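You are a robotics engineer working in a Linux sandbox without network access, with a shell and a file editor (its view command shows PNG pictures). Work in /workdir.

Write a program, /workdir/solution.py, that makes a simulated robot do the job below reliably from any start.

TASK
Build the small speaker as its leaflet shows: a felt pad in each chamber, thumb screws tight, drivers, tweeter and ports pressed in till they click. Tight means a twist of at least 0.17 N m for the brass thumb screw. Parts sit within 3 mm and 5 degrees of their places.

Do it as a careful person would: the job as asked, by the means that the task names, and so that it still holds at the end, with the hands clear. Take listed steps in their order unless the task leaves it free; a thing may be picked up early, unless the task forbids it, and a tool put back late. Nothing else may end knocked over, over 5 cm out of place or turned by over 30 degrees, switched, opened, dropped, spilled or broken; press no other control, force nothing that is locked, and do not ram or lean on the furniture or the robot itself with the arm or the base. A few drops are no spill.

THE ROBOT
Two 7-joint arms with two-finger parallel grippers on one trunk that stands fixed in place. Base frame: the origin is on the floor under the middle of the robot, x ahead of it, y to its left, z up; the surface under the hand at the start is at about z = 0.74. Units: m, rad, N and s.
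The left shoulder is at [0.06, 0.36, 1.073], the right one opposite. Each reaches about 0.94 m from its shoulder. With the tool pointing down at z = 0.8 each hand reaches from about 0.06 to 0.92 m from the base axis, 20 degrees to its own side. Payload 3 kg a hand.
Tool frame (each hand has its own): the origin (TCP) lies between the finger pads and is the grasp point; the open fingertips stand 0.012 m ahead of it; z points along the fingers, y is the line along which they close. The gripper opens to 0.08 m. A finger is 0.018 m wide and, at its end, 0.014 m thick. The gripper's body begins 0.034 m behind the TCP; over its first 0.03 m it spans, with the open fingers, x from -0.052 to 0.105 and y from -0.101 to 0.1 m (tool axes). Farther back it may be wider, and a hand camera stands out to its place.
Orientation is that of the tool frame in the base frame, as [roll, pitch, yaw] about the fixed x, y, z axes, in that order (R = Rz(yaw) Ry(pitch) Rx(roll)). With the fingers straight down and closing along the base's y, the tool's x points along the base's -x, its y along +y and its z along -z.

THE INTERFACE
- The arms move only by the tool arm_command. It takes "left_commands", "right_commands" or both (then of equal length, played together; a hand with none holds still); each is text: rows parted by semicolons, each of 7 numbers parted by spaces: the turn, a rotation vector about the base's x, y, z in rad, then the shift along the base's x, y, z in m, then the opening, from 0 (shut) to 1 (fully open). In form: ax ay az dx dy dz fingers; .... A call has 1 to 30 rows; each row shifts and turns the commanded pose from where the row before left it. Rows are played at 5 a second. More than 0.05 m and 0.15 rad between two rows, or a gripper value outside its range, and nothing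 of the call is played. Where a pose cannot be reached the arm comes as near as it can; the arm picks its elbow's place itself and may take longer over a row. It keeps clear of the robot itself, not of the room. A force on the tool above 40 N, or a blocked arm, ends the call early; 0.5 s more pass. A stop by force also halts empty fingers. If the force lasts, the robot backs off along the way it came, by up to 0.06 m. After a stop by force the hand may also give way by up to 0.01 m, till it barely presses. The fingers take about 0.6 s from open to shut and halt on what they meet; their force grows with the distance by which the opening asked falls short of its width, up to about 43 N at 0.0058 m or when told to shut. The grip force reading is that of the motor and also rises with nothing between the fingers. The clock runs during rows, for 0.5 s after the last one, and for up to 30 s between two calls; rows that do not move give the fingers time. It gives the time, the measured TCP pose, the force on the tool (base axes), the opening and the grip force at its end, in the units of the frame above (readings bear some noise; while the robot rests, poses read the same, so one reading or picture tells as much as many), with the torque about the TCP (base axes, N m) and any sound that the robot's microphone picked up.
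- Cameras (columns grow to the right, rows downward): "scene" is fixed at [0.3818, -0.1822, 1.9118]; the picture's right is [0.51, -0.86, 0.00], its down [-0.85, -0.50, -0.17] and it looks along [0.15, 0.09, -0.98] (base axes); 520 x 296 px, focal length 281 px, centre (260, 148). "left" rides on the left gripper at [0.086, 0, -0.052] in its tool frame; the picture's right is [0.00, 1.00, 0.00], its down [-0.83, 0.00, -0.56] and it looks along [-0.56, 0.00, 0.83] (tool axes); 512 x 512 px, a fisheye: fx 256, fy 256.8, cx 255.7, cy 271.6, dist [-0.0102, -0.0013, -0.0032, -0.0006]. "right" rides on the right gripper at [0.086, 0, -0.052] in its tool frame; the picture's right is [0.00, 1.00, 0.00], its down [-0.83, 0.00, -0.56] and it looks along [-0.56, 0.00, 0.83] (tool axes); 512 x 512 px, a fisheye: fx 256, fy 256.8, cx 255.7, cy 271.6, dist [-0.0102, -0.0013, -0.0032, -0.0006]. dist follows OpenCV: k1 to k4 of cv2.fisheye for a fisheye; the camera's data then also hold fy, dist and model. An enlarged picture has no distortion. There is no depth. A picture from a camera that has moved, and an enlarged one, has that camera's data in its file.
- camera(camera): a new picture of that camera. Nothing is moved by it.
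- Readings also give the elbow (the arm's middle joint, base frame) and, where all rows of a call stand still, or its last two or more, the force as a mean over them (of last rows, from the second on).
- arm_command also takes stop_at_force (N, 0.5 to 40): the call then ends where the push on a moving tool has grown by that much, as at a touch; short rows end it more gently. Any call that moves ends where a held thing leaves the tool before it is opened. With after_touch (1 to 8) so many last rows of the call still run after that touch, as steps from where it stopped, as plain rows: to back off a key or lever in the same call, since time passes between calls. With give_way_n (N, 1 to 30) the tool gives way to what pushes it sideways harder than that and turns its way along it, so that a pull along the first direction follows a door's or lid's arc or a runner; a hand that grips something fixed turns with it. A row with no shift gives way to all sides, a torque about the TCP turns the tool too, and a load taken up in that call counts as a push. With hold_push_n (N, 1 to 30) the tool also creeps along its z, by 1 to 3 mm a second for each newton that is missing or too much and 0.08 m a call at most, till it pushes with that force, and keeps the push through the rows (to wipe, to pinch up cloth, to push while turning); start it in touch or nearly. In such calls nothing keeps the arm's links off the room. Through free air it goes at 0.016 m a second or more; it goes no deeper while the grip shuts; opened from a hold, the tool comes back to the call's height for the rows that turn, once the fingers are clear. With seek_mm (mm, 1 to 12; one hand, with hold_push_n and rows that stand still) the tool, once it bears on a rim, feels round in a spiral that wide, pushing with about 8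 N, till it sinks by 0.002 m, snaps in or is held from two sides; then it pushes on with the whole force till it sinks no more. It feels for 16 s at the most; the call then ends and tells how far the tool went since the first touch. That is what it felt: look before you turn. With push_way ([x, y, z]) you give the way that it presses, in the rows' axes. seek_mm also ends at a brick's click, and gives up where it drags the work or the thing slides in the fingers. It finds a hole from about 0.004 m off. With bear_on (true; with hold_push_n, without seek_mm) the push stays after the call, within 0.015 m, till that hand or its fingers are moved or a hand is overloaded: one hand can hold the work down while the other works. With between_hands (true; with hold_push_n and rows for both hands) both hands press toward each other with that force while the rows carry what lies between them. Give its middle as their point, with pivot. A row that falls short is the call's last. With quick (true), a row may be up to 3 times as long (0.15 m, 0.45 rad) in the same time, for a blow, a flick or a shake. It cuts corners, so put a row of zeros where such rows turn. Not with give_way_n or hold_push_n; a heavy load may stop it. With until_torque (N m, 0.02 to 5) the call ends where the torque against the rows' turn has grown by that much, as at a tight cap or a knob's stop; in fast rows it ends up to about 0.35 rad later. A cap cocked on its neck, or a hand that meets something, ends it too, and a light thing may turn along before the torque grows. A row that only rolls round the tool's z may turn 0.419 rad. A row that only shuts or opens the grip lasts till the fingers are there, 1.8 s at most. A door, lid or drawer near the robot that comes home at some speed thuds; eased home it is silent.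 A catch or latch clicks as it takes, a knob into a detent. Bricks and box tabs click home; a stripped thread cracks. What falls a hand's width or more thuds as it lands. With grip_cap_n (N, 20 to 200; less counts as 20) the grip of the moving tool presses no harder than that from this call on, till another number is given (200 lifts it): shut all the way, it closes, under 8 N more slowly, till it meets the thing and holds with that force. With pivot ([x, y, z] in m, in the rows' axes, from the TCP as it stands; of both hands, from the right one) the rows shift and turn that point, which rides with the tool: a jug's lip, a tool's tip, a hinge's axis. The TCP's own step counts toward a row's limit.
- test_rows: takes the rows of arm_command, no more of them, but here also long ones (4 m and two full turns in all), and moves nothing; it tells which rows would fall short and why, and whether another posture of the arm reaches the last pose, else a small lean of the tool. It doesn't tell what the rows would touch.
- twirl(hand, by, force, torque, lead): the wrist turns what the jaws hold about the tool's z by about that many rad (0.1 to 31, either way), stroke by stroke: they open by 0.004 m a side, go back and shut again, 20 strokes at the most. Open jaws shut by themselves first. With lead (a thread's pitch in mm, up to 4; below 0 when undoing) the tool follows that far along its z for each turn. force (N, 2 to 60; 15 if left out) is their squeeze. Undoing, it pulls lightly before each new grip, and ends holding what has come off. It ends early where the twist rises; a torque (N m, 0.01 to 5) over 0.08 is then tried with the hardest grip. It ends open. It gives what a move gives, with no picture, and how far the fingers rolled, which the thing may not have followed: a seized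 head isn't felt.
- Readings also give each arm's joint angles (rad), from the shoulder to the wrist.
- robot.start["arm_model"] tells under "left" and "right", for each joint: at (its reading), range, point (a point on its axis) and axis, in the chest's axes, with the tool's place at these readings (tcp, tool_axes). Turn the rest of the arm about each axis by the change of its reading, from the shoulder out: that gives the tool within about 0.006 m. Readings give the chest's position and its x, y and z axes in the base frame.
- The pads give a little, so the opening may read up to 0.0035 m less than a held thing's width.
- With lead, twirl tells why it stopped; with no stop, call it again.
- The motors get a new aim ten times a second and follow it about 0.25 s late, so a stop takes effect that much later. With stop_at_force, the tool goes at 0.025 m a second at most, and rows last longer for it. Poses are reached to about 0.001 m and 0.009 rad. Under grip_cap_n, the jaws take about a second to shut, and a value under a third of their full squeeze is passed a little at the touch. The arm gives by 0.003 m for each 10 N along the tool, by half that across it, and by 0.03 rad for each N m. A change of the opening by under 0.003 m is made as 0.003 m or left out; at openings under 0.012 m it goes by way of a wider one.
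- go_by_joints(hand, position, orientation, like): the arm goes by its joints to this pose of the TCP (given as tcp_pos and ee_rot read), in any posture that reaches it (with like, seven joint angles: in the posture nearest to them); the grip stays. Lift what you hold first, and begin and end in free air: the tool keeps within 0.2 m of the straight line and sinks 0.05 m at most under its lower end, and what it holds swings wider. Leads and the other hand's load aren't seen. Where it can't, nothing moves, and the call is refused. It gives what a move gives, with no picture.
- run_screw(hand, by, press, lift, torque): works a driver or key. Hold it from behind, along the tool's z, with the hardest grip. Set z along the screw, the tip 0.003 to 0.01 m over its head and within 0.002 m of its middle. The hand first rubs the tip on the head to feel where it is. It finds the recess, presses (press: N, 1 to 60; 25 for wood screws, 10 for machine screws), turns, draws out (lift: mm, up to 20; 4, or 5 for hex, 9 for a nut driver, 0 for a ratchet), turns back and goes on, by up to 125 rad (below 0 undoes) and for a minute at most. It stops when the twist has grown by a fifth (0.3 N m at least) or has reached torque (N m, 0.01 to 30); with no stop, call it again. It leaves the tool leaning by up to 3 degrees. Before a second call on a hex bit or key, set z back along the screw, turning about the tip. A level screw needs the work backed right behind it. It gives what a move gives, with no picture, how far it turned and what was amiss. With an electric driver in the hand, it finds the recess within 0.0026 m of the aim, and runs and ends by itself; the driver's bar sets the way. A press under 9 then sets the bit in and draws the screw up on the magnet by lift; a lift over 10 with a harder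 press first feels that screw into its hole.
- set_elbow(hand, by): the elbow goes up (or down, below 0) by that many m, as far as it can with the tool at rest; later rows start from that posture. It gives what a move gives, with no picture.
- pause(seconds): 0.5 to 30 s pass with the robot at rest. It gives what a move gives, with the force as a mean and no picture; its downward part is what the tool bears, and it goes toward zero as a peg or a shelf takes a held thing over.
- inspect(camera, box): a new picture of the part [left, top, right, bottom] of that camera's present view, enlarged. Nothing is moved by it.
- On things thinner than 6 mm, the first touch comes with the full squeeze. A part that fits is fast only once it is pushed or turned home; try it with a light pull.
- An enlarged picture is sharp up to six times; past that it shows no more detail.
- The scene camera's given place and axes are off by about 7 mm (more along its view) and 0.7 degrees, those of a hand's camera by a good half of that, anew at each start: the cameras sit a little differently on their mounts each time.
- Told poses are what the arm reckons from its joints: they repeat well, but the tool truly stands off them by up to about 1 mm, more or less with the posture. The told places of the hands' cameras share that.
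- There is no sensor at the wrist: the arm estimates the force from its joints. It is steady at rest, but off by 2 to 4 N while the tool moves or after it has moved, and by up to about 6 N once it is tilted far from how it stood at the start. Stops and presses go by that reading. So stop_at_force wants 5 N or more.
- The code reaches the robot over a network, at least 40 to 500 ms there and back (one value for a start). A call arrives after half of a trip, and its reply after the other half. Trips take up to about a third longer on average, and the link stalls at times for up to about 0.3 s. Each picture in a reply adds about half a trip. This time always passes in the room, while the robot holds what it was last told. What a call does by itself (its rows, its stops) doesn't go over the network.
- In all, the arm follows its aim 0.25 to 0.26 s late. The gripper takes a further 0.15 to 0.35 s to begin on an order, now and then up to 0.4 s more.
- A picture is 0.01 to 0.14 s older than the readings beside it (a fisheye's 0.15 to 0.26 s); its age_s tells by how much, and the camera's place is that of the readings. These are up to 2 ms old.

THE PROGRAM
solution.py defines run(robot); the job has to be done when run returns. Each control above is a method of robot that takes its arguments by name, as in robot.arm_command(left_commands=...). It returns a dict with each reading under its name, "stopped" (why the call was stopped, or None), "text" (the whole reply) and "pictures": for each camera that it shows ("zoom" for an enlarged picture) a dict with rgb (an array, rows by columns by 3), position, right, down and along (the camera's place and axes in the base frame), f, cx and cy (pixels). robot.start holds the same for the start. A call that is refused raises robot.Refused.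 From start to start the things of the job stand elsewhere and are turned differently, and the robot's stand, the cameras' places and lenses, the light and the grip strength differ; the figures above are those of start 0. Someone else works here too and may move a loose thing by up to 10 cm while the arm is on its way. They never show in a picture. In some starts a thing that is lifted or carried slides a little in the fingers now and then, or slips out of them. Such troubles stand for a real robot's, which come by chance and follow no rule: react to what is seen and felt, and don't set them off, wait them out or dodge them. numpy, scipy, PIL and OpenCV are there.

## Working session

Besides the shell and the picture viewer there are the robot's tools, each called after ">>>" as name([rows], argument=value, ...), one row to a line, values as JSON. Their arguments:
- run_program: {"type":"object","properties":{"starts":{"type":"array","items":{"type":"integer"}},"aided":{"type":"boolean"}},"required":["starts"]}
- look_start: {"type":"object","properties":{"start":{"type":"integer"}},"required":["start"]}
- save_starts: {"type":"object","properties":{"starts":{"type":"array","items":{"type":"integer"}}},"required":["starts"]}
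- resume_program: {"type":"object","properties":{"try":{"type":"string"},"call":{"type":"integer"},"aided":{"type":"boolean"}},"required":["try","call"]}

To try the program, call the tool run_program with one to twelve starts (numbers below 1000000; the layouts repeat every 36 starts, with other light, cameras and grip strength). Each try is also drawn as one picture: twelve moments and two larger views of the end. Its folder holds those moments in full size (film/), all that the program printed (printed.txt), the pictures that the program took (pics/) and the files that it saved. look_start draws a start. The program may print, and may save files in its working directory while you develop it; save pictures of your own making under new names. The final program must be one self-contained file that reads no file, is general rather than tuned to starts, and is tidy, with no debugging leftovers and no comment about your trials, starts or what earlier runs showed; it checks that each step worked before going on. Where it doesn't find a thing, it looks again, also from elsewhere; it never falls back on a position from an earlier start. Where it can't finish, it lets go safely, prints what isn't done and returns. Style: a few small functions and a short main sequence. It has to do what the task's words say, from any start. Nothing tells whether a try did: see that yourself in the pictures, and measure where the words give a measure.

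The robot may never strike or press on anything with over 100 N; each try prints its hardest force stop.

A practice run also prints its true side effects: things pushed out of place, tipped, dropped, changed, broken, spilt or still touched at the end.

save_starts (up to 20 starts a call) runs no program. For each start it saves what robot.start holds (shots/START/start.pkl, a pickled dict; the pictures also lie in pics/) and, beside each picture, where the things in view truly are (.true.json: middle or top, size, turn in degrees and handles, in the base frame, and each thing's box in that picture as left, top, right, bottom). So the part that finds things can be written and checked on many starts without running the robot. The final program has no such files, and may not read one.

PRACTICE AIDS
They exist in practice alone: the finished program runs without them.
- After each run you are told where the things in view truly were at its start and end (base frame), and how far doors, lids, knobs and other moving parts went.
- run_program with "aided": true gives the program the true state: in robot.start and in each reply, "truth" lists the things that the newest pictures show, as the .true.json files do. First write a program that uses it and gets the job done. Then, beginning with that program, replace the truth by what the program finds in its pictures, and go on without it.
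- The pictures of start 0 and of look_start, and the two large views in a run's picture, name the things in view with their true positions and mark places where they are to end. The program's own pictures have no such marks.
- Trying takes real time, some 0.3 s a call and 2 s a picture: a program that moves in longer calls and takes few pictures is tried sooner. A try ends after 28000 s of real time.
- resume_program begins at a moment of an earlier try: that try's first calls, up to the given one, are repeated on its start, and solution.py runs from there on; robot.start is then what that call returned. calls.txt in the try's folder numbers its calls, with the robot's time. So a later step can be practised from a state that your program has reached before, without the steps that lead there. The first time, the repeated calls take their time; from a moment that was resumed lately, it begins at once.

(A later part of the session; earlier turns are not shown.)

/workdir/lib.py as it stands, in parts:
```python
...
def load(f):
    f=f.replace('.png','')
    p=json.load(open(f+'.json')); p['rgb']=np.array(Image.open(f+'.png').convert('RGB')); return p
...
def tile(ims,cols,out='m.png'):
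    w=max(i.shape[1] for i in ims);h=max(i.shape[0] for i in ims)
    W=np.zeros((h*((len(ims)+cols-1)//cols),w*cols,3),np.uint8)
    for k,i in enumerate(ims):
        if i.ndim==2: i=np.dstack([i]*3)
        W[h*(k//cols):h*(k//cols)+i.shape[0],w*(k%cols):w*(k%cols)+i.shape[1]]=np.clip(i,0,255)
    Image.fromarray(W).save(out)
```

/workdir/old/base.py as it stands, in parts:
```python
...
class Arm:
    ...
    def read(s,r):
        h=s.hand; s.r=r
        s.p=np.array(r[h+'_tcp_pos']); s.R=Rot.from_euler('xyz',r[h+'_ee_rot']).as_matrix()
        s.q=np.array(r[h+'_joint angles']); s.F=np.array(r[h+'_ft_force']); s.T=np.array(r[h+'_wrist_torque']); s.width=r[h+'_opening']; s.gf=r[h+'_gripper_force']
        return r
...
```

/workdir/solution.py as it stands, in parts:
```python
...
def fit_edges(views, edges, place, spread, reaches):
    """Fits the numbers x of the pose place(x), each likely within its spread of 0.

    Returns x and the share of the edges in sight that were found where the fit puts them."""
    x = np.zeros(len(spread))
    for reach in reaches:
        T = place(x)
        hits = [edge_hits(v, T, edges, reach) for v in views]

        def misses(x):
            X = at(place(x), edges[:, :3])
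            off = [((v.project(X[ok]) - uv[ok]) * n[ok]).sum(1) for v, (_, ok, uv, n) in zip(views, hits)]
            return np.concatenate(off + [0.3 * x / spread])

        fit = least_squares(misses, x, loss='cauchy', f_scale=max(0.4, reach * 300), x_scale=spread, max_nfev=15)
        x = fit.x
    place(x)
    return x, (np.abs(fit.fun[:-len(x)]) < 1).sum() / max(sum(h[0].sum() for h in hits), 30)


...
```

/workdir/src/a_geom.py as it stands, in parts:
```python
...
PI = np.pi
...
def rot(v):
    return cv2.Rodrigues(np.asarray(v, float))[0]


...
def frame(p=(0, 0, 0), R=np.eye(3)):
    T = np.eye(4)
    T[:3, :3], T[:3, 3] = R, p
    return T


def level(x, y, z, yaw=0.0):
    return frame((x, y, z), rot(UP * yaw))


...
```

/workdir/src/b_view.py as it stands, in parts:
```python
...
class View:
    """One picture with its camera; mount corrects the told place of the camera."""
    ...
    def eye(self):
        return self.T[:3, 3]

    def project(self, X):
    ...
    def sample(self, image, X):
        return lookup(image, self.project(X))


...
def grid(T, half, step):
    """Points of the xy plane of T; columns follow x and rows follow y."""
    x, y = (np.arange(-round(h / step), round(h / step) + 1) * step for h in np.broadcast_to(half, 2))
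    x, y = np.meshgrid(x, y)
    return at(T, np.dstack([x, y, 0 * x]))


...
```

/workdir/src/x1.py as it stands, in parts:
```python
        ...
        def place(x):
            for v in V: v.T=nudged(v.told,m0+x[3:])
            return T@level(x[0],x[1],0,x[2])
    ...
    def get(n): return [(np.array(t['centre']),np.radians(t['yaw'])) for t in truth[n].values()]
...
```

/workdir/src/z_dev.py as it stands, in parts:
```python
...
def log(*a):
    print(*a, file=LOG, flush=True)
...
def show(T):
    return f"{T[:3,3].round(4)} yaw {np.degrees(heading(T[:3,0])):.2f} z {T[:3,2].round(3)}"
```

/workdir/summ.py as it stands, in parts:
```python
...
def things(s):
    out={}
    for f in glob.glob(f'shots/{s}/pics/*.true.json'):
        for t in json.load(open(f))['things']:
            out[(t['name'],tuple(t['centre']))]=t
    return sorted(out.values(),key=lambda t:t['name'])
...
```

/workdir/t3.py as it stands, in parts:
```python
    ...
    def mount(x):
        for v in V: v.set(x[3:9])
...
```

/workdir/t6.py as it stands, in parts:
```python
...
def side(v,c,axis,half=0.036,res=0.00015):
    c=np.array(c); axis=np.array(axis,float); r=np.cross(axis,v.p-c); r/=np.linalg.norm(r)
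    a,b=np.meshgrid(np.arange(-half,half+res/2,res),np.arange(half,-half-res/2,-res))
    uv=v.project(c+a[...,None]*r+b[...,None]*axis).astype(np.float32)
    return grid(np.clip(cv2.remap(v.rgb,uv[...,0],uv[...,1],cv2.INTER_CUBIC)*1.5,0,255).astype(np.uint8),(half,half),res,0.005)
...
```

>>> resume_program(try="010_start2", call=174, aided=true)

```text
start 2: the program ran to its end; ended at 480 s after 69 calls; force stops 0; side effects: none; picture: runs/012_start2/film.png
truly, at the start (base frame, m): small speaker cabinet middle [0.439, 0.057, 0.79], turned 161.0 degrees; window brace middle [0.511, 0.323, 0.787], turned -80.0 degrees; window brace middle [0.563, 0.332, 0.787], turned -80.0 degrees; felt pad middle [0.655, 0.337, 0.75], turned -59.0 degrees; felt pad middle [0.748, 0.347, 0.75], turned -146.0 degrees; felt pad middle [0.767, 0.251, 0.75], turned -90.0 degrees; small baffle middle [0.705, 0.047, 0.768], turned -85.0 degrees; brass thumb screw middle [0.54, -0.135, 0.751], turned 96.0 degrees; brass thumb screw middle [0.543, -0.303, 0.751], turned -6.0 degrees; brass thumb screw middle [0.732, -0.402, 0.751], turned 70.0 degrees; brass thumb screw middle [0.601, -0.402, 0.751], turned 133.0 degrees; cone driver middle [0.416, -0.174, 0.762], turned -165.0 degrees; cone driver middle [0.45, -0.326, 0.762], turned -110.0 degrees; dome tweeter middle [0.608, -0.253, 0.753], turned 39.0 degrees; port tube middle [0.831, -0.243, 0.755], turned 4.0 degrees; port tube middle [0.506, -0.248, 0.755], turned -167.0 degrees
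truly, at the end (base frame, m): small speaker cabinet middle [0.438, 0.058, 0.79], turned 161.0 degrees; window brace middle [0.402, 0.069, 0.787], turned -109.0 degrees; felt pad middle [0.44, 0.057, 0.759], turned -172.0 degrees; felt pad middle [0.521, 0.03, 0.759], turned -110.0 degrees; small baffle middle [0.438, 0.058, 0.834], turned -19.0 degrees; brass thumb screw middle [0.54, -0.135, 0.751], turned 96.0 degrees; brass thumb screw middle [0.549, -0.023, 0.839], turned 106.0 degrees; brass thumb screw middle [0.732, -0.402, 0.751], turned 70.0 degrees; brass thumb screw middle [0.601, -0.402, 0.751], turned 133.0 degrees; cone driver middle [0.416, -0.174, 0.762], turned -165.0 degrees; cone driver middle [0.45, -0.326, 0.762], turned -110.0 degrees; dome tweeter middle [0.608, -0.253, 0.753], turned 39.0 degrees; port tube middle [0.831, -0.243, 0.755], turned 4.0 degrees; port tube middle [0.506, -0.248, 0.755], turned -167.0 degrees; baffle rest middle [0.705, 0.046, 0.751], turned -85.0 degrees; fittings block middle [0.72, -0.26, 0.752], turned -90.0 degrees
```

```bash
cd /workdir; grep -v -e camera -e inspect runs/012_start2/log.txt | cut -c1-250 | awk '/^  #/{ if ($0 ~ /stop|twirl|heard/) print; next} {print}'
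```

```text
([0.549, -0.023, 0.839], 114.0, 0) [-0.131  0.754  0.867  1.899 -0.778  0.862 -3.407]
[ 0.534  0.517  0.134  1.946 -0.106  0.686  0.735] ([0.549, -0.023, 0.839], 114.0, 0)
free -0.06
free -0.03
shut 0.16 ([0.549, -0.023, 0.839], 114.0, 0)
tight 2.911 0.02 
tight 2.869 -0.03 
tight 2.828 -0.02 ([0.549, -0.023, 0.839], 108.0, 0)
tight 2.789 0.13 
tight 2.752 0.18 
tight 2.709 0.27 ([0.549, -0.023, 0.839], 106.0, 0)
tight 2.669 0.0 
tight 2.63 0.11 
tight 2.59 0.11 ([0.549, -0.023, 0.839], 105.0, 0)
tight 2.546 0.16 
tight 2.506 0.14 
tight 2.468 0.14 ([0.549, -0.023, 0.839], 104.0, 0)
long 1.667 0.04 ([0.549, -0.023, 0.839], 103.0, 0)
open -0.14 ([0.549, -0.023, 0.839], 103.0, 0)
free 0.06
free back 0.07
undo 1.894 -0.2 
undo 1.923 -0.14 ([0.549, -0.023, 0.839], 104.0, 0)
undo 1.95 -0.18 
undo 1.982 -0.11 ([0.549, -0.023, 0.839], 104.0, 0)
undo 2.012 -0.09 
undo 2.04 -0.2 ([0.549, -0.023, 0.839], 105.0, 0)
undone 0.2 ([0.549, -0.023, 0.839], 156.0, 0)
loose 0.02 ([0.549, -0.023, 0.839], 144.0, 0)
  #49 arm_c t437.7 L p[0.5495,-0.0226,0.8559] F[1.8,-1.0,2.3] T[-0.07,0.17,-0.01] w0.0207 g31.2 {'until_torque': 0.22} ['stopped in row 6 (left hand): the torque grew by the amount asked']
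until 2.431 -0.01 ([0.549, -0.023, 0.839], 126.0, 0)
undone 0.0 ([0.549, -0.023, 0.839], 178.0, 0)
  #54 arm_c t444.1 L p[0.5494,-0.0227,0.8559] F[-1.3,0.0,1.0] T[-0.13,-0.09,-0.01] w0.0207 g30.9 {'until_torque': 0.1} ['stopped in row 10 (left hand): the torque grew by the amount asked']
until 0.1 2.657 -0.01 ([0.549, -0.023, 0.839], 139.0, 0)
undone 0.12 ([0.549, -0.023, 0.839], -169.0, 0)
  #59 arm_c t450.4 L p[0.5494,-0.0227,0.856] F[0.0,0.0,0.5] T[0.06,0.05,0.08] w0.0207 g31.1 {'until_torque': 0.15} ['stopped in row 8 (left hand): the torque grew by the amount asked']
until 0.15 2.936 0.08 ([0.549, -0.023, 0.839], 155.0, 0)
undone 0.01 ([0.549, -0.023, 0.839], -153.0, 0)
until 0.3 2.136 0.15 ([0.549, -0.023, 0.839], 112.0, 0)
undone 0.12 ([0.549, -0.023, 0.839], 163.0, 0)
  #68 twirl t479.4 L p[0.5496,-0.0228,0.856] F[-0.8,-0.7,0.7] T[0.06,0.0,-0.23] w0.0328 g0.1 {'by': 10,'force': 60,'torque': 0.22,'lead': 0.8} ['fingers rolled: 1.082','strokes: 2','stopped: the twist at the wrist rose to the torque asked for']
([0.549, -0.023, 0.839], 106.0, 0)
```

```bash
cd /workdir; cat > t1.py <<'E'
from lib import *
M=pickle.load(open('M.pkl','rb')); print(type(M), list(M)[:4])
ims=[]
for s in (0,1,2,7,9):
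    D,truth=pickle.load(open(f'runs/005_start{s}/data.pkl','rb'))
    V=[(tag,h,View(p,M[(s,h)][3:9])) for tag,h,p,_,_ in D]
    if s==0: print([(t,h,v.eye.round(2)) for t,h,v in V if t=='survey'])
    R=[v for t,h,v in V if t=='survey' and h=='right' and v.eye[1]<-0.2]
    best=[]
    for y in np.arange(-0.75,-0.5,0.004):
        X=grid(frame([0.6,y,0.86],rot([PI/2,0,0])),[0.12,0.06],0.002)
        a,b=[v.sample(v.grey,X) for v in R[:2]]
        a,b=[i-cv2.GaussianBlur(i,(0,0),6) for i in (a,b)]
        best.append(((a*b).sum()/np.sqrt((a*a).sum()*(b*b).sum()),y))
    v=R[0]; Y=np.arange(-0.7,-0.45,0.002); c=v.sample(v.rgb,np.dstack([0*Y+0.55,Y,0*Y+0.74]))[0]; w=np.log(c[:,0]/c[:,2])
    print(s,'wall',np.round(max(best),3),'edge',Y[np.argmax(w>0.15)].round(3))
    X=grid(level(0.65,0,0.74),[0.5,0.75],0.003)
    acc=[]
    for t,h,v in V:
        if t!='survey': continue
        uv=v.project(X); ok=(np.hypot(uv[...,0]-256,uv[...,1]-271)<262)&(uv[...,1]<330)&(uv[...,1]>3)&(uv[...,0]>3)&(uv[...,0]<508)
        im=v.sample(v.rgb,X); im[~ok]=np.nan; acc.append(im)
    im=np.nan_to_num(np.nanmedian(acc,0)).astype(np.uint8)[::-1].copy()
    for y in (-0.5,0,0.5): im[int(250-y/0.003),::4]=(255,0,0)
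    for x in (0.3,0.6,0.9): im[::4,int(167+(x-0.65)/0.003)]=(255,0,0)
    ims.append(im)
    print([(t['name'],t['centre'],t['size'],t['yaw'],t['tilt']) for t in truth if any(k in t['name'] for k in('leaf','block','rack','rest'))][:5])
tile(ims,5)
E
python3 t1.py 2>&1 | grep -v -i warn | cut -c1-700
```

```text
  im=np.nan_to_num(np.nanmedian(acc,0)).astype(np.uint8)[::-1].copy()
<class 'dict'> [(0, 'left'), (0, 'right'), (1, 'left'), (1, 'right')]
[('survey', 'left', array([0.37, 0.34, 1.1 ])), ('survey', 'right', array([ 0.36, -0.35,  1.1 ])), ('survey', 'right', array([ 0.66, -0.35,  1.1 ])), ('survey', 'right', array([ 0.63, -0.05,  1.1 ])), ('survey', 'right', array([ 0.36, -0.05,  1.1 ])), ('survey', 'left', array([0.64, 0.11, 1.1 ])), ('survey', 'left', array([0.67, 0.33, 1.1 ]))]
0 wall [ 0.404 -0.622] edge -0.61
[('baffle rest', [0.801, -0.023, 0.751], [0.096, 0.11, 0.022], -87.0, 0), ('fittings block', [0.77, -0.31, 0.752], [0.17, 0.085, 0.025], -90.0, 0), ('brace rack', [0.521, 0.269, 0.753], [0.13, 0.1, 0.027], -103.0, 0), ('speaker leaflet', [0.984, -0.01, 0.873], [0.42, 0.193, 0.265], -90.0, 0)]
1 wall [ 0.328 -0.57 ] edge -0.562
[('brace rack', [0.631, 0.346, 0.753], [0.13, 0.1, 0.027], -97.0, 0), ('baffle rest', [0.848, 0.047, 0.751], [0.096, 0.11, 0.022], -88.0, 0)]
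2 wall [ 0.541 -0.57 ] edge -0.56
[('baffle rest', [0.705, 0.047, 0.751], [0.096, 0.11, 0.022], -85.0, 0), ('brace rack', [0.537, 0.328, 0.753], [0.13, 0.1, 0.027], -80.0, 0)]
7 wall [ 0.416 -0.57 ] edge -0.558
[('brace rack', [0.589, 0.35, 0.753], [0.13, 0.1, 0.027], -112.0, 0), ('baffle rest', [0.75, 0.04, 0.751], [0.096, 0.11, 0.022], -90.0, 0), ('speaker leaflet', [0.934, 0.04, 0.873], [0.42, 0.193, 0.265], -90.0, 0)]
9 wall [ 0.503 -0.57 ] edge -0.562
[('brace rack', [0.634, 0.315, 0.753], [0.13, 0.1, 0.027], -91.0, 0), ('baffle rest', [0.802, 0.069, 0.751], [0.096, 0.11, 0.022], -92.0, 0)]
```

View /workdir/m.png

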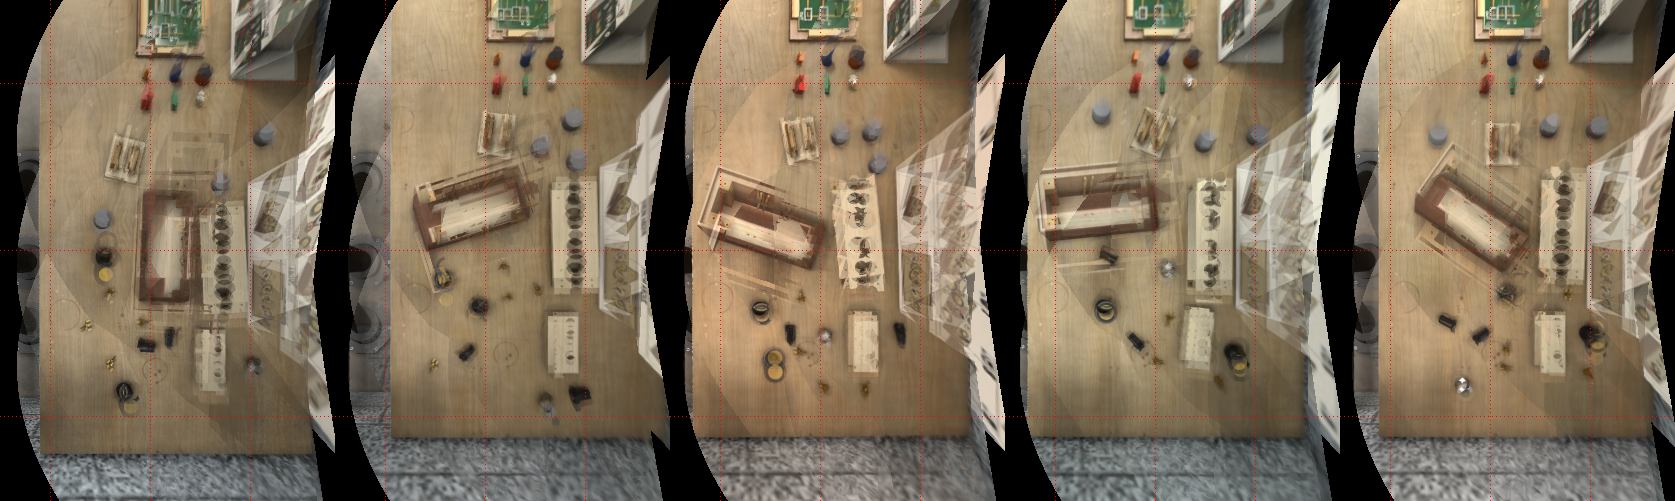

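```bash
cd /workdir; mkdir -p old/src1; cp src/*.py old/src1/; rm src/x[1-6].py
cat > src/a_geom.py <<'E'
"""Builds the small speaker: braces, felt pads, baffle, thumb screws, drivers, tweeter and ports.

The hand cameras find everything. A part that lies the wrong way up is passed from hand to hand.
A part that slips or does not seat is looked for and fetched again.
Units are m, rad and N; a pose is a 4 x 4 matrix in the base frame.
"""
import time
from collections import namedtuple
from itertools import product

import cv2
import numpy as np
from scipy.optimize import least_squares
from scipy.spatial.transform import Rotation

PI = np.pi
X, Y, UP = np.eye(3)
TABLE, FLOOR, RIM = 0.74, 0.749, 0.84  # heights of the table and of the cabinet's floor and rim


class Mishap(Exception):
    """A step went wrong in a way that another attempt may mend."""


# ---------------------------------------------------------------- frames

def rot(v):
    return cv2.Rodrigues(np.asarray(v, float))[0]


def rotvec(R):
    return Rotation.from_matrix(R).as_rotvec()


def unit(v):
    return v / np.maximum(np.linalg.norm(v, axis=-1, keepdims=True), 1e-12)


def dist(a, b):
    return float(np.linalg.norm(np.asarray(a) - b))


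def angle(a, b):
    return float(np.arccos(np.clip(np.dot(a, b), -1, 1)))


def wrap(a, period=2 * PI):
    return (a + period / 2) % period - period / 2


def heading(v):
    return np.arctan2(v[1], v[0])


def compass(n):
    return np.arange(n) * 2 * PI / n


def frame(p=(0, 0, 0), turn=(0, 0, 0)):
    """turn is a rotation vector or a matrix."""
    T = np.eye(4)
    T[:3, :3], T[:3, 3] = turn if np.ndim(turn) == 2 else rot(turn), p
    return T


def level(x, y, z, yaw=0.0):
    return frame((x, y, z), UP * yaw)


def tool(p, yaw, lean=0.0):
    """Fingers down, hand camera towards yaw; a lean above 0 lifts the camera's side."""
    return frame(p, rot(UP * yaw) @ np.diag([1.0, -1.0, -1.0]) @ rot(Y * lean))


def along(p, axis):
    """A frame at p whose z is the given axis."""
    z = unit(np.asarray(axis, float))
    y = unit(np.cross(z, UP if abs(z[2]) < 0.9 else X))
    return frame(p, np.c_[np.cross(y, z), y, z])


def at(T, points):
    return np.asarray(points) @ T[:3, :3].T + T[:3, 3]


def inv(T):
    return frame(-T[:3, 3] @ T[:3, :3], T[:3, :3].T)


def shifted(T, d):
    return frame(T[:3, 3] + d, T[:3, :3])


def backed(T, d):
    return shifted(T, -d * T[:3, 2])


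def nudged(T, x, about):
    """T shifted by x[:3] and turned by x[3:], both in the frame about."""
    return about @ frame(x[:3], x[3:6]) @ inv(about) @ T


def grid(T, half, step):
    """Points of the xy plane of T; columns follow x and rows follow y."""
    x, y = np.meshgrid(*(np.arange(-round(h / step), round(h / step) + 1) * step for h in np.broadcast_to(half, 2)))
    return at(T, np.dstack([x, y, 0 * x]))


def block(low, high, step=0.008):
    """Points on the faces of a box."""
    axes = [np.linspace(a, b, int((b - a) / step) + 2) for a, b in zip(low, high)]
    points = np.stack(np.meshgrid(*axes), -1).reshape(-1, 3)
    return points[((points == low) | (points == high)).any(1)]


def circle(z, radius, n=24):
    return np.c_[radius * np.cos(compass(n)), radius * np.sin(compass(n)), np.full(n, z)]


E
cat > src/b_view.py <<'E'
# ---------------------------------------------------------------- pictures

def lookup(image, uv):
    uv = uv.astype(np.float32)
    return cv2.remap(image, uv[..., 0].copy(), uv[..., 1].copy(), cv2.INTER_LINEAR)


class Camera:
    """What is learnt about one hand camera: how it sits on its mount, and the table's tint in it."""

    def __init__(self):
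        self.mount, self.wood = np.zeros(6), np.zeros(3, np.float32)


class View:
    """One picture. clear is 1 where nothing is known to be in the way."""

    def __init__(self, picture, camera):
        u, _, vt = np.linalg.svd(np.c_[picture['right'], picture['down'], picture['along']])
        self.camera, self.told = camera, frame(picture['position'], u @ vt)
        self.focal = np.array([picture['f'], picture.get('fy', picture['f'])])
        self.centre, self.lens = np.array([picture['cx'], picture['cy']]), picture.get('dist')
        rgb = cv2.GaussianBlur(picture['rgb'].astype(np.float32), (0, 0), 0.7)
        r, g, b = np.log(cv2.split(rgb + 6))
        self.tint = np.dstack([r - b, g - (r + b) / 2, (r + g + b) / 3])  # warmth, green, light
        self.glare = (rgb[..., :2].min(2) > 246).astype(np.float32)
        self.shade = {'light': rgb.mean(2), 'warmth': 100 * (r - b)}
        self.clear = np.zeros(r.shape, np.float32)
        self.clear[3:-3, 3:-3] = 1
        if self.lens is not None:
            self.clear *= cv2.circle(0 * self.clear, tuple(self.centre.astype(int).tolist()), 266, 1, -1)
        self.settle()

    def settle(self):
        self.T = self.told @ frame(self.camera.mount[:3], self.camera.mount[3:])
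        self.eye = self.T[:3, 3]

    def project(self, points):
        c = (np.asarray(points) - self.eye) @ self.T[:3, :3]
        if self.lens is None:
            return c[..., :2] / np.maximum(c[..., 2:], 1e-3) * self.focal + self.centre
        r = np.maximum(np.hypot(c[..., 0], c[..., 1]), 1e-9)
        off = np.arctan2(r, c[..., 2])
        bent = off * np.polyval([*self.lens[::-1], 1], np.minimum(off, 1.5) ** 2)
        return c[..., :2] * (bent / r)[..., None] * self.focal + self.centre

    def sample(self, image, points):
        return lookup(image, self.project(points))

    def without(self, *bodies):
        """This view with the given convex bodies (clouds of points) blotted out."""
        other = copy(self)
        other.clear = self.clear.copy()
        for points in bodies:
            points = points[unit(points - self.eye) @ self.T[:3, 2] > 0.05]
            if len(points):
                hull = cv2.convexHull(self.project(points).round().astype(np.int32))
                cv2.drawContours(cv2.fillConvexPoly(other.clear, hull, 0), [hull], 0, 0, 3)
        return other

    def signs(self, points, blur=0):
        """How much the points look like each stuff, from -1 to 1, and whether they are in sight."""
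        uv = self.project(points)
        warmth, green, light = cv2.split(lookup(self.tint, uv) - self.camera.wood)
        clear = (lookup(self.clear, uv) > 0.99).astype(np.float32)
        if blur:
            light -= cv2.GaussianBlur(light * clear, (0, 0), blur) / (cv2.GaussianBlur(clear, (0, 0), blur) + 1e-6)
        elif clear.any():
            light -= np.percentile(light[clear > 0], 70)
        signs = {'brass': np.minimum(green / 0.03 - 2, warmth / 0.05 + 6),
                 'grey': np.minimum(-warmth / 0.08 - 2.5, light / 0.2 + 5),
                 'black': (-light - 2 * warmth - 0.85) / 0.3}
        sure = clear * (1 - lookup(self.glare, uv))
        return {stuff: np.clip(sign, -1, 1) * sure for stuff, sign in signs.items()}, clear

    def worth(self, points):
        """Near, steep views are worth most."""
        ray = self.eye - points
        return (np.maximum(unit(ray)[..., 2], 0) / np.linalg.norm(ray, axis=-1)) ** 2


def best_views(views, point, n=3):
    """The n views that show the surroundings of the point best."""
    patch = grid(frame(point), 0.02, 0.01)
    sight = [v.sample(v.clear, patch).mean() for v in views]
    ranked = sorted((-v.worth(point) * s, i) for i, (v, s) in enumerate(zip(views, sight)) if s > 0.5)
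    return [views[i] for _, i in ranked[:n]]


def peaks(score, n, apart):
    """Row and column of the n highest peaks."""
    tops = np.argwhere((score >= cv2.dilate(score, np.ones((2 * apart + 1,) * 2))) & (score > 0))
    return sorted(map(tuple, tops), key=lambda i: -score[i])[:n]


E
sed -i 's/^from collections import namedtuple/from collections import namedtuple\nfrom copy import copy/' src/a_geom.py
cat > src/c_fit.py <<'E'
# ---------------------------------------------------------------- flat things, by their edges
# An edge model has one row for each point: its place, the way the edge runs, the way to its bright
# side (zero if either side may be), and the normal of a face that must be in sight for it to show.

def line(a, b, bright=(0, 0, 0), face=UP):
    run = np.subtract(b, a)
    n = max(2, int(np.linalg.norm(run) / 0.004))
    return np.c_[a + np.outer((np.arange(n) + 0.5) / n, run), np.tile(np.r_[unit(run), bright, face], (n, 1))]


def ring(x, y, z, radius, bright=1):
    """bright is 1 for a bright outside and -1 for a bright inside."""
    out = circle(0, 1, 12 + 4 * int(radius / 0.004))
    return np.c_[out * radius + [x, y, z], np.cross(UP, out), bright * out, np.tile(UP, (len(out), 1))]


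def oblong(hx, hy, z, bright, cut=0.003, wall=0):
    """wall is -1 for the edge of a wall that faces inward."""
    sides = []
    for out, h, half in ((X, hx, Y * (hy - cut)), (Y, hy, X * (hx - cut))):
        for way in (out, -out):
            middle = way * h + UP * z
            sides.append(line(middle - half, middle + half, way * bright, way * wall if wall else UP))
    return np.vstack(sides)


def turned(edges, T):
    return np.c_[at(T, edges[:, :3]), (edges[:, 3:].reshape(-1, 3) @ T[:3, :3].T).reshape(-1, 9)]


def edge_hits(view, edges, reach, shade):
    """Looks for each edge within reach: which are in sight, which are found, where, and their normals."""
    points, run, bright, face = np.split(edges, 4, axis=1)
    uv = view.project(points)
    normal = unit(view.project(points + 1e-3 * run) - uv)[:, ::-1] * [-1, 1]
    across = np.cross(run, unit(view.eye - points))
    across = np.where(bright.any(1)[:, None], bright, unit(across))
    scale = (normal * (view.project(points + 1e-3 * across) - uv)).sum(1) * 1e3
    normal *= np.sign(scale)[:, None]
    steps = np.linspace(-1, 1, 25)
    s = steps * np.maximum(reach * np.abs(scale), 1.5)[:, None]
    P, d = uv[:, None] + s[..., None] * normal[:, None], 0.7 * normal[:, None]
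    rise = lookup(view.shade[shade], P + d) - lookup(view.shade[shade], P - d)
    rise = np.where(bright.any(1)[:, None], rise, np.abs(rise))
    i, k = np.arange(len(uv)), np.argmax(rise * (1 - 0.3 * steps ** 2), 1)
    weight = np.clip(rise - 0.7 * rise[i, k, None], 0, None) * (np.abs(s - s[i, k, None]) < 2)
    offset = (weight * s).sum(1) / np.maximum(weight.sum(1), 1e-9)
    seen = ((face * unit(view.eye - points)).sum(1) > 0.12) & (lookup(view.clear, uv[None])[0] > 0.99)
    return seen, seen & (rise[i, k] > 5) & (k > 0) & (k < 24), uv + offset[:, None] * normal, normal


def fit_edges(views, edges, place, spread, reach, shade='light'):
    """Fits the numbers x of the pose place(x), each likely within its spread of 0.

    Returns x and the share of the edges in sight that were found where the fit puts them."""
    x, spread = np.zeros(len(spread)), np.array(spread)
    for reach in np.geomspace(reach, 0.0015, 4):
        placed = turned(edges, place(x))
        hits = [edge_hits(v, placed, reach, shade) for v in views]

        def misses(x):
            points = at(place(x), edges[:, :3])
            off = [((v.project(points[ok]) - uv[ok]) * n[ok]).sum(1) for v, (_, ok, uv, n) in zip(views, hits)]
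            return np.concatenate(off + [0.3 * x / spread])

        fit = least_squares(misses, x, loss='cauchy', f_scale=max(0.4, reach * 300), x_scale=spread, max_nfev=12)
        x = fit.x
    return x, (np.abs(fit.fun[:-len(x)]) < 1).sum() / max(sum(h[0].sum() for h in hits), 40)


def sweep(views, edges, plane, half, yaws, n, shade='light', step=0.002):
    """The n poses on a level plane where the edges match the views best."""
    points = grid(plane, half, step)
    slopes, total = 0, 1e-6
    for view in views:
        image = view.sample(view.shade[shade], points)
        slope = np.dstack([cv2.Sobel(image, -1, 1, 0), cv2.Sobel(image, -1, 0, 1)])
        weight = cv2.erode(view.sample(view.clear, points), np.ones((3, 3))) * view.worth(points)
        slopes = slopes + slope * (weight / (np.linalg.norm(slope, axis=2) + 60))[..., None]
        total = total + weight
    slopes = cv2.GaussianBlur((slopes / total[..., None]).astype(np.float32), (0, 0), 1.0)
    r = int(np.hypot(*edges[:, :2].T).max() / step) + 1
    slopes, best, best_yaw = np.pad(slopes, ((r, r), (r, r), (0, 0))), np.zeros(total.shape, np.float32), 0
    for yaw in yaws:
        placed, stencil = turned(edges, level(0, 0, 0, yaw)), np.zeros((2 * r + 1, 2 * r + 1, 2), np.float32)
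        np.add.at(stencil, tuple((placed[:, 1::-1] / step + r).round().astype(int).T), placed[:, 6:8])
        score = cv2.matchTemplate(slopes, stencil, cv2.TM_CCORR)
        best, best_yaw = np.maximum(score, best), np.where(score > best, yaw, best_yaw)
    return [level(*points[i], best_yaw[i]) for i in peaks(best, n, 5)]


# ---------------------------------------------------------------- round things, by their outlines

class Patch:
    """What one view shows round a point, as a small upright picture without distortion."""
    HALF = 80

    def __init__(self, view, point, half):
        T = along(point, point - view.eye)
        self.signs, _ = view.signs(grid(T, half, half / self.HALF))
        self.eye, self.axes, self.focal = view.eye, T[:3, :3], dist(point, view.eye) * self.HALF / half

    def paint(self, pieces, T):
        """A mask for each stuff of the pieces, which are listed from tail to head."""
        eye = at(inv(T), self.eye)
        labels, stuffs = np.zeros((2 * self.HALF + 1,) * 2, np.uint8), [None]
        for stuff, points in sorted(pieces, key=lambda piece: -abs(piece[1][:, 2].mean() - eye[2])):
            c = (at(T, points) - self.eye) @ self.axes
            hull = cv2.convexHull((16 * (c[:, :2] / c[:, 2:] * self.focal + self.HALF)).astype(np.int32))
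            stuffs += [stuff] * (stuff not in stuffs)
            cv2.fillConvexPoly(labels, hull, stuffs.index(stuff), shift=4)
        return {stuff: labels == k for k, stuff in enumerate(stuffs) if stuff in self.signs}, labels

    def score(self, pieces, T):
        return sum(self.signs[stuff][mask].sum() for stuff, mask in self.paint(pieces, T)[0].items())

    def tally(self, pieces, T):
        """Pixels that agree with the pose less those that do not, and all that count; a band round it counts too."""
        masks, labels = self.paint(pieces, T)
        band = (cv2.dilate(labels, np.ones((15, 15))) > 0) & (labels == 0)
        signs = np.concatenate([self.signs[stuff][mask] for stuff, mask in masks.items()])
        spill = np.max([self.signs[stuff][band] for stuff in masks], 0).clip(0)
        return signs.sum() - spill.sum(), np.count_nonzero(signs)


def climb(score, steps, rounds):
    """Pattern search for the numbers with the best score; the steps are halved after each round."""
    x = np.zeros(len(steps))
    best = score(x)
    for size in 0.5 ** np.arange(rounds):
        moves = [sign * size * step for step in np.diag(steps) if step.any() for sign in (1, -1)]
        for _ in range(12):
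            start = x
            for move in moves:
                if (tried := score(x + move)) > best:
                    x, best = x + move, tried
            if x is start:
                break
    return x


E
cat > lib.py <<'E'
import glob,json,pickle,sys,os,warnings
from PIL import Image
for f in sorted(glob.glob('/workdir/src/[a-w]_*.py')): exec(compile(open(f).read(),f,'exec'))
np.set_printoptions(precision=4, suppress=True, linewidth=220)
def load(f):
    f=f.replace('.png','')
    p=json.load(open(f+'.json')); p['rgb']=np.array(Image.open(f+'.png').convert('RGB')); return p
def show(T):
    return f"{T[:3,3].round(4)} yaw {np.degrees(heading(T[:3,0])):.2f} z {T[:3,2].round(3)}"
def tile(ims,cols,out='m.png'):
    w=max(i.shape[1] for i in ims);h=max(i.shape[0] for i in ims)
    W=np.zeros((h*((len(ims)+cols-1)//cols),w*cols,3),np.uint8)
    for k,i in enumerate(ims):
        if i.ndim==2: i=np.dstack([i]*3)
        W[h*(k//cols):h*(k//cols)+i.shape[0],w*(k%cols):w*(k%cols)+i.shape[1]]=np.clip(i,0,255)
    Image.fromarray(W).save(out)
def crop(v,rgb,point,half,n=100):
    "upright crop + function that maps 3d points into it"
    T=along(point,point-v.eye); im=cv2.remap(rgb,*[a.astype(np.float32).copy() for a in np.moveaxis(v.project(grid(T,half,half/n)),-1,0)],cv2.INTER_CUBIC)
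    f=dist(point,v.eye)*n/half
    def to(P):
        c=(P-v.eye)@T[:3,:3]; return c[:,:2]/c[:,2:]*f+n
    return im,to
E
mv src/c_arm.py old/c_arm.py
cat > t1.py <<'E'
from lib import *
P='runs/003_start0/pics/'
ims=[]
for f in ('016_zoom','019_zoom'):
    p=load(P+f); ims.append(p['rgb'])
for f in sorted(glob.glob('runs/006_start2/pics/0[23]*_left.png'))[1:5]:
    ims.append(load(f)['rgb'])
tile(ims,3)
E
python3 t1.py
```

```text
(no output)
```

View /workdir/m.png

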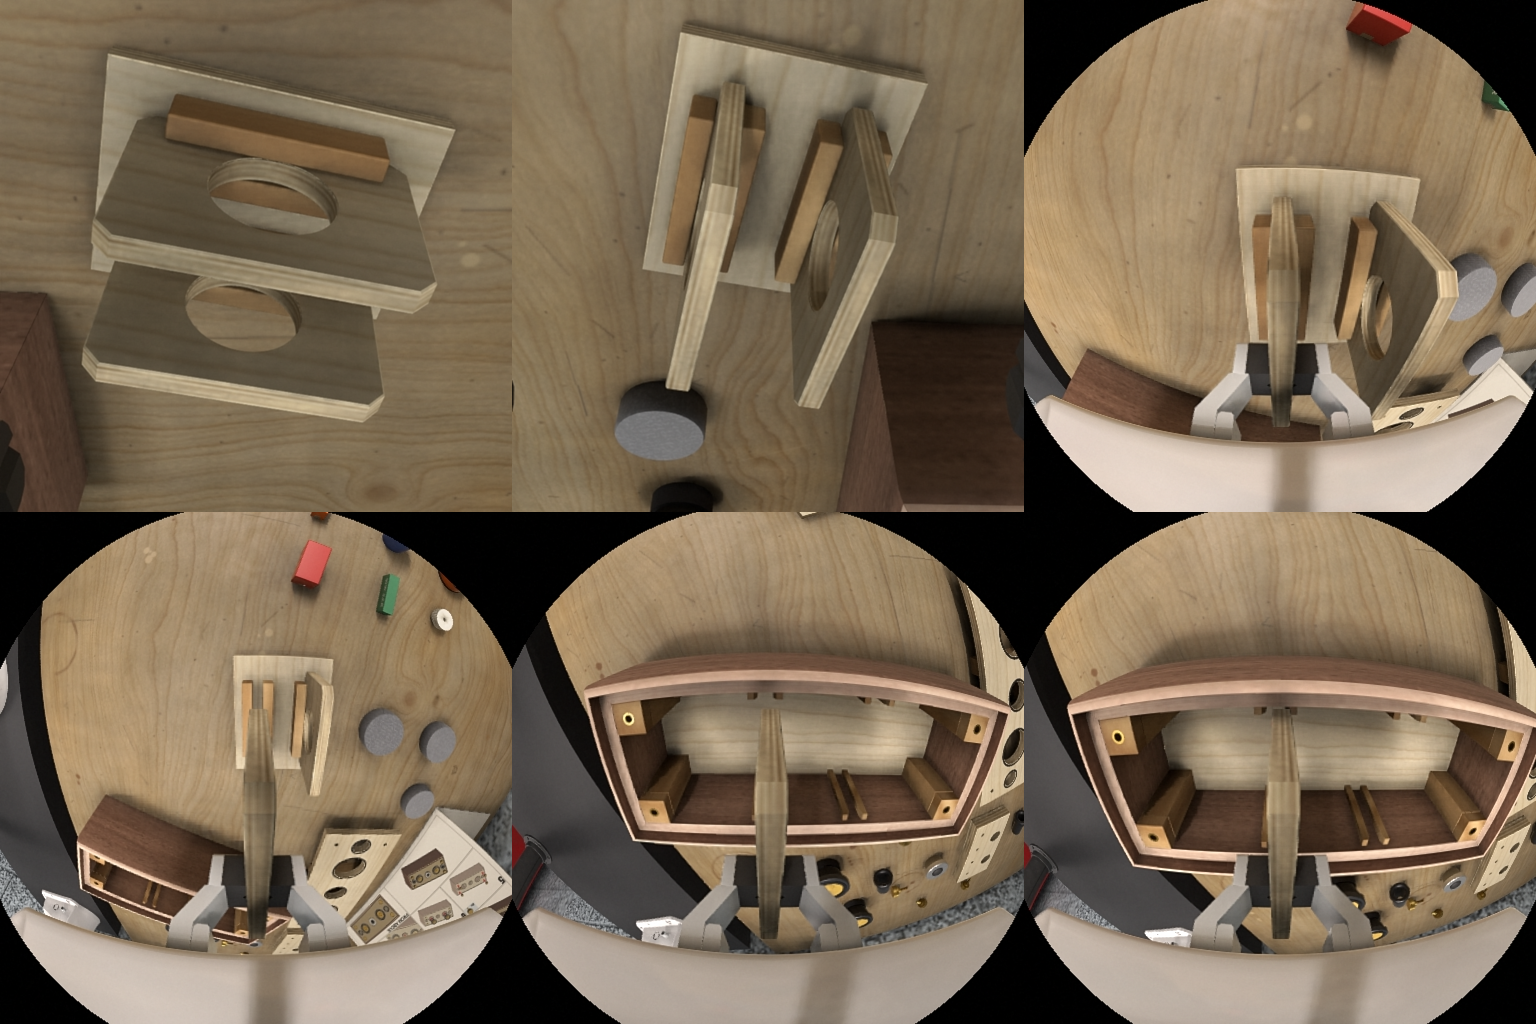

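```bash
cd /workdir; cat > src/d_kinds.py <<'E'
# ---------------------------------------------------------------- kinds of things
# A thing's frame has z up as it sits in the speaker; a fit is free along the axes that are set here.

FLAT, FREE, HELD = np.array([[1, 1, 0, 0, 0, 1], [1, 1, 1, 1, 1, 1], [1, 0.3, 1, 0, 1, 0]])

# G is the tool's pose in the part's frame; with a final grip the part can be put in its seat.
Grip = namedtuple('Grip', 'G width final cost')


def pinch(point, yaw, lean, depth):
    """The tool's pose that has the point this far ahead of the TCP."""
    return backed(tool(point, yaw, lean), depth)


class Round:
    """A turned part. Its profile lists (stuff, z, radius, z, radius) for each piece."""

    def __init__(self, name, profile, tilts, head, stem=None):
        self.name, self.tilts, self.good = name, np.radians(tilts), 0.5
        self.pieces = [(stuff, np.r_[circle(a, ra), circle(b, rb)]) for stuff, a, ra, b, rb in profile]
        self.points = np.vstack([points for _, points in self.pieces])
        self.length = -self.points[:, 2].min()
        self.middle = -UP * self.length / 2
        self.size = np.linalg.norm(self.points - self.middle, axis=1).max()
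        self.turns = compass(24)
        self.grips = self.gripped(*head, 0.006, range(-45, 46, 15), True)
        if stem:
            self.grips += self.gripped(*stem, 0.004, range(75, 286, 15), False)

    def gripped(self, z, width, depth, leans, final):
        return [Grip(pinch(UP * z, yaw, np.radians(lean), depth), width, final, abs(lean) / 40 if final else 0)
                for lean in leans for yaw in self.turns]

    def resting(self, point, tilt, yaw):
        """Its pose when it lies over the point, on a surface of the point's height."""
        T = level(0, 0, 0, yaw) @ frame(turn=Y * tilt) @ frame(-self.middle)
        return shifted(T, point - UP * at(T, self.points)[:, 2].min())

    def fit(self, views, T, free, about=None, rounds=4):
        """The best pose near T, and how well it agrees with the views."""
        middle = at(T, self.middle)
        about = frame(middle) if about is None else about
        patches = [Patch(v, middle, self.size * 1.2 + 0.008) for v in views]
        steps = free * np.repeat([0.003, 0.003 / self.size], 3)
        T = nudged(T, climb(lambda x: sum(p.score(self.pieces, nudged(T, x, about)) for p in patches),
                            steps, rounds), about)
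        agree, count = np.sum([(0, 0)] + [p.tally(self.pieces, T) for p in patches], 0)
        return T, agree / max(count, 1500)

    def guesses(self, views, plane, half, tilts=None):
        """Likely poses on a level plane."""
        points = grid(shifted(plane, UP * self.length * 0.4), half, 0.003)
        likeness, total = 0, 1e-6
        for view in views:
            signs, clear = view.signs(points, blur=15)
            likeness = likeness + np.max([signs.get(stuff, -clear) for stuff, _ in self.pieces], 0).clip(0) * view.worth(points)
            total = total + clear * view.worth(points)
        near, far = (cv2.GaussianBlur(likeness / total, (0, 0), k * self.size / 0.003) for k in (0.4, 1.2))
        for i in peaks(near - far - 0.04, 14, 5):
            patches = [Patch(v, points[i], self.size * 1.2 + 0.008) for v in best_views(views, points[i])]
            for tilt in self.tilts[:tilts]:
                spot = np.r_[points[i][:2], plane[2, 3]]
                poses = [self.resting(spot, tilt, yaw) for yaw in compass(12 if np.sin(tilt) > 0.05 else 1)]
                yield from sorted(poses, key=lambda T: -sum(p.score(self.pieces, T) for p in patches))[:2]


class Plate:
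    """A thing with straight edges, in a box from low to high. Its faces list the ways that it may lie:
    the turn from upright, the height of its top face over the ground, and that face's edges."""

    def __init__(self, name, low, high, edges, faces=None, grips=(), good=0.55, shade='light'):
        self.name, self.edges, self.grips, self.good, self.shade = name, edges, list(grips), good, shade
        self.points, self.middle = block(low, high), np.add(low, high) / 2
        self.size, self.length = dist(low, high) / 2, -low[2]
        self.faces = faces or [(frame(), self.length, edges)]
        self.turns = compass(2)

    def fit(self, views, T, free, about=None, reach=0.005):
        about = frame(at(T, self.middle)) if about is None else about
        spread = (free + 0.02) * np.repeat([0.008, 0.008 / self.size], 3)
        x, share = fit_edges(views, self.edges, lambda x: nudged(T, x, about), spread, reach, self.shade)
        return nudged(T, x, about), share

    def guesses(self, views, plane, half, tilts=None):
        for lying, height, edges in self.faces[:tilts]:
            yaws = np.arange(0, PI, 0.003 / self.size)
            for T in sweep(views, edges, shifted(plane, UP * height), half, yaws, 6, self.shade):
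                yield T @ lying


def brace_edges():
    corners = np.array([[0.0465, 0.038], [0.0515, 0.033]])
    half = np.r_[corners, corners[::-1] * [1, -1]]
    outline = np.insert(np.r_[half, -half], 1, 0, axis=1) - UP * 0.038
    edges = []
    for a, b in zip(outline, np.roll(outline, -1, 0)):
        out = unit(np.cross(b - a, Y))
        edges += [line(a + side * 0.0045, b + side * 0.0045, face=unit(side + out)) for side in (Y, -Y)]
    return np.vstack(edges + [turned(ring(0, 0, 0.0045, 0.02, 0), frame(-UP * 0.038, X * s * PI / 2)) for s in (1, -1)])


SCREW_SEATS = [(x * 0.131, y * 0.041) for x, y in ((1, 1), (1, -1), (-1, -1), (-1, 1))]
HOLES = [(0, 0.0215), (0.074, 0.029), (-0.074, 0.029), (0.1275, 0.016), (-0.1275, 0.016)]  # place, gasket radius

CABINET = Plate('cabinet', (-0.16, -0.07, -0.1), (0.16, 0.07, 0), np.vstack(
    [ring(x, y, -0.012, 0.0028) for x, y in SCREW_SEATS]
    + [oblong(0.1426, 0.0527, -0.012, 1, cut=0.026), oblong(0.1531, 0.0632, 0, 1, wall=-1),
       oblong(0.1531, 0.0632, -0.012, -1, wall=-1)]))
BAFFLE = Plate('baffle', (-0.152, -0.062, -0.012), (0.152, 0.062, 0), np.vstack(
    [ring(x, y, 0, 0.003) for x, y in SCREW_SEATS] + [ring(x, 0, 0, r) for x, r in HOLES]
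    + [oblong(0.152, 0.062, 0, -1)]))
BRACE = Plate('brace', (-0.0515, -0.0045, -0.076), (0.0515, 0.0045, 0), brace_edges(), faces=[
    (frame(), 0.085, oblong(0.0465, 0.0045, 0, -1, cut=0)),
    (frame((0, -0.038, -0.0045), X * PI / 2), 0.009, np.r_[oblong(0.0515, 0.038, 0, -1), ring(0, 0, 0, 0.02)])])
HOLDER = Plate('holder', (-0.085, -0.0425, -0.025), (0.085, 0.0425, 0), oblong(0.085, 0.0425, 0, -1))
LEAFLET = Plate('leaflet', (0, -0.21, 0), (0.002, 0.21, 0.002), np.vstack(
    [line(-Y * 0.21, Y * 0.21, -X)] + [line(s * 0.21, s * 0.21 + [0.02, 0, 0.03], s) for s in (Y, -Y)]), shade='warmth')

FELT = Round('felt pad', [('grey', 0, 0.027, -0.02, 0.027)], (0, 90), head=(-0.012, 0.054))
SCREW = Round('thumb screw', [('brass', 0, 0.011, -0.01, 0.011), ('brass', -0.01, 0.006, -0.014, 0.006),
                              ('brass', -0.014, 0.0025, -0.032, 0.0025)],
              (90, 0, 180), head=(-0.005, 0.022), stem=(-0.025, 0.005))
DRIVER = Round('driver', [('brass', 0.001, 0.019, 0.001, 0.019), ('black', 0, 0.03, -0.01, 0.03),
                          ('black', -0.01, 0.025, -0.029, 0.02), ('black', -0.029, 0.022, -0.043, 0.022)],
               (0, 76, 180), head=(-0.005, 0.06), stem=(-0.036, 0.044))
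TWEETER = Round('tweeter', [('black', 0.002, 0.009, 0.001, 0.011), ('grey', 0, 0.023, 0, 0.023),
                            ('mirror', 0, 0.023, -0.01, 0.023), ('mirror', -0.01, 0.0175, -0.024, 0.014)],
                (0, 66, 173), head=(-0.005, 0.046), stem=(-0.024, 0.033))
PORT = Round('port', [('black', 0, 0.017, -0.008, 0.017), ('black', -0.008, 0.0125, -0.051, 0.0115)],
             (83, 0, 180), head=(-0.004, 0.034), stem=(-0.033, 0.024))


def find(kind, views, plane, half, tilts=None):
    """The poses of all that looks like this kind on a level plane, with their merits, best first."""
    found = []
    for guess in kind.guesses(views, plane, half, tilts):
        T, merit = kind.fit(best_views(views, at(guess, kind.middle)), guess, FLAT)
        found.append((merit, T))
    kept = []
    for merit, T in sorted(found, key=lambda pair: -pair[0]):
        if all(dist(at(T, kind.middle), at(other, kind.middle)) > 0.02 for _, other in kept):
            kept.append((merit, T))
    return kept


E
cat > t1.py <<'E'
from lib import *
M=pickle.load(open('M.pkl','rb'))
NAMES={FELT:'felt',SCREW:'screw',DRIVER:'driver',TWEETER:'tweeter',PORT:'port',BRACE:'brace',BAFFLE:'small baffle',CABINET:'cabinet',HOLDER:'block',LEAFLET:'speaker leaflet'}
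def views(s,cal=True,tags=('survey',)):
    D,truth=pickle.load(open(f'runs/005_start{s}/data.pkl','rb'))
    C={h:Camera() for h in('left','right')}
    for h in C:
        if cal: C[h].mount=M[(s,h)][3:9]
    V=[]
    for tag,h,p,P,R in D:
        v=View(p,C[h]); v.clear[345:]=0; v.tag=tag; v.h=h; v.rgb=p['rgb']; V.append(v)
    G=grid(level(0.55,0,TABLE),[0.2,0.42],0.01)
    for h in C: C[h].wood=np.median(np.vstack([v.sample(v.tint,G)[v.sample(v.clear,G)>0.99] for v in V if v.h==h and v.tag=='survey']),0)
    from summ import things
    T=things(s)+[t for t in truth if any(k in t['name'] for k in('block','leaflet'))]
    return [v for v in V if v.tag in tags],T
if __name__=='__main__':
  for s in (0,1,2,7,9):
    for cal in (False,True):
      V,truth=views(s,cal)
      for kind,z,n in ((CABINET,TABLE,1),(BAFFLE,TABLE+0.022,1),(BRACE,TABLE,2),(HOLDER,TABLE,1))[:4 if cal else 1]:
        t0=time.time(); F=find(kind,V,level(0.62,0,z),[0.38,0.5],1)
        tt=[t for t in truth if NAMES[kind] in t['name'] and 'rack' not in t['name']]
        out=[]
        for m,T in F[:n+1]:
            c=at(T,kind.middle); t=min(tt,key=lambda t:dist(t['centre'],c),default=dict(centre=[0,0,0],yaw=0))
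            out.append(f"{m:.2f} d{np.round((c-t['centre'])*1000).astype(int)} {np.degrees(wrap(heading(T[:3,0])-np.radians(t['yaw']),PI)):.1f}")
        print(s,cal,kind.name,f'{time.time()-t0:.1f}s',' | '.join(out))
E
python3 t1.py
```

```text
0 False cabinet 4.6s 0.55 d[1 1 0] -0.2 | 0.22 d[-83 -31   5] 2.7
0 True cabinet 4.7s 0.64 d[-402 -143    0] 2.1 | 0.23 d[-83 -10   6] 4.8
0 True baffle 4.3s 0.97 d[ 1 -1  0] -0.3 | 0.39 d[  2 -40   1] -0.4
0 True brace 1.9s 0.85 d[0 0 2] -0.3 | 0.66 d[-1  1 -1] 0.8 | 0.65 d[  40 -235    4] 10.7
0 True holder 2.6s 1.00 d[1 0 0] 0.2 | 0.43 d[ 1 28  1] 0.4
1 False cabinet 4.8s 0.76 d[ 2 -3 -5] -0.5 | 0.48 d[-33 -14  -3] 0.1
1 True cabinet 4.8s 0.97 d[ 0 -2  1] -0.6 | 0.40 d[-35 -18   9] -0.6
1 True baffle 4.2s 0.98 d[-1 -3  1] -0.7 | 0.41 d[-3 36  2] -0.3
1 True brace 1.9s 0.85 d[ 1 -4 -1] -0.4 | 0.84 d[ 0 -3 -1] -0.2 | 0.49 d[  41 -185   -7] 24.3
1 True holder 2.6s 1.00 d[ 819 -261  753] 89.9 | 0.68 d[583 121 754] 17.3
2 False cabinet 4.8s 0.43 d[-2 -7  1] 0.5 | 0.29 d[ -35 -113    7] 0.8
2 True cabinet 5.1s 0.52 d[-3 -4  0] 1.7 | 0.31 d[-30   4   5] -0.7
2 True baffle 4.2s 0.85 d[1 0 1] 0.2 | 0.37 d[  4 -40   0] 0.1
2 True brace 2.0s 0.84 d[ 3 -2  0] 0.1 | 0.58 d[-155 -176    3] 60.6 | 0.57 d[2 1 0] -0.9
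2 True holder 2.7s 0.91 d[ 720 -259  753] 89.9 | 0.51 d[ 720 -205  752] -90.0
7 False cabinet 4.9s 0.42 d[  0 -11   0] 0.4 | 0.34 d[  28 -119    5] 0.6
7 True cabinet 4.8s 0.82 d[ 1  1 -1] -0.2 | 0.29 d[  33 -115    2] -0.3
7 True baffle 4.4s 0.98 d[1 0 0] -0.2 | 0.39 d[ 1 40  0] -0.1
7 True brace 2.2s 0.84 d[2 0 0] 0.4 | 0.83 d[2 0 0] 0.1 | 0.61 d[-279 -257   -4] 24.3
7 True holder 2.6s 0.90 d[ 718 -247  753] 84.8 | 0.50 d[ 720 -217  754] 84.8
9 False cabinet 4.9s 0.62 d[-302 -243    0] -55.2 | 0.58 d[-302 -380    0] -55.2
9 True cabinet 4.9s 0.31 d[ -60 -103    6] 0.6 | 0.21 d[-78 -89   1] -0.2
9 True baffle 4.5s 0.93 d[-2  1  0] 0.2 | 0.40 d[ -4 -39   0] 0.2
9 True brace 1.9s 0.86 d[-2  0 -1] 0.7 | 0.79 d[-2  0 -1] 0.4 | 0.62 d[-180 -136    6] -34.3
9 True holder 2.6s 0.99 d[ 769 -259  752] 89.9 | 0.64 d[572  70 744] -37.0
```

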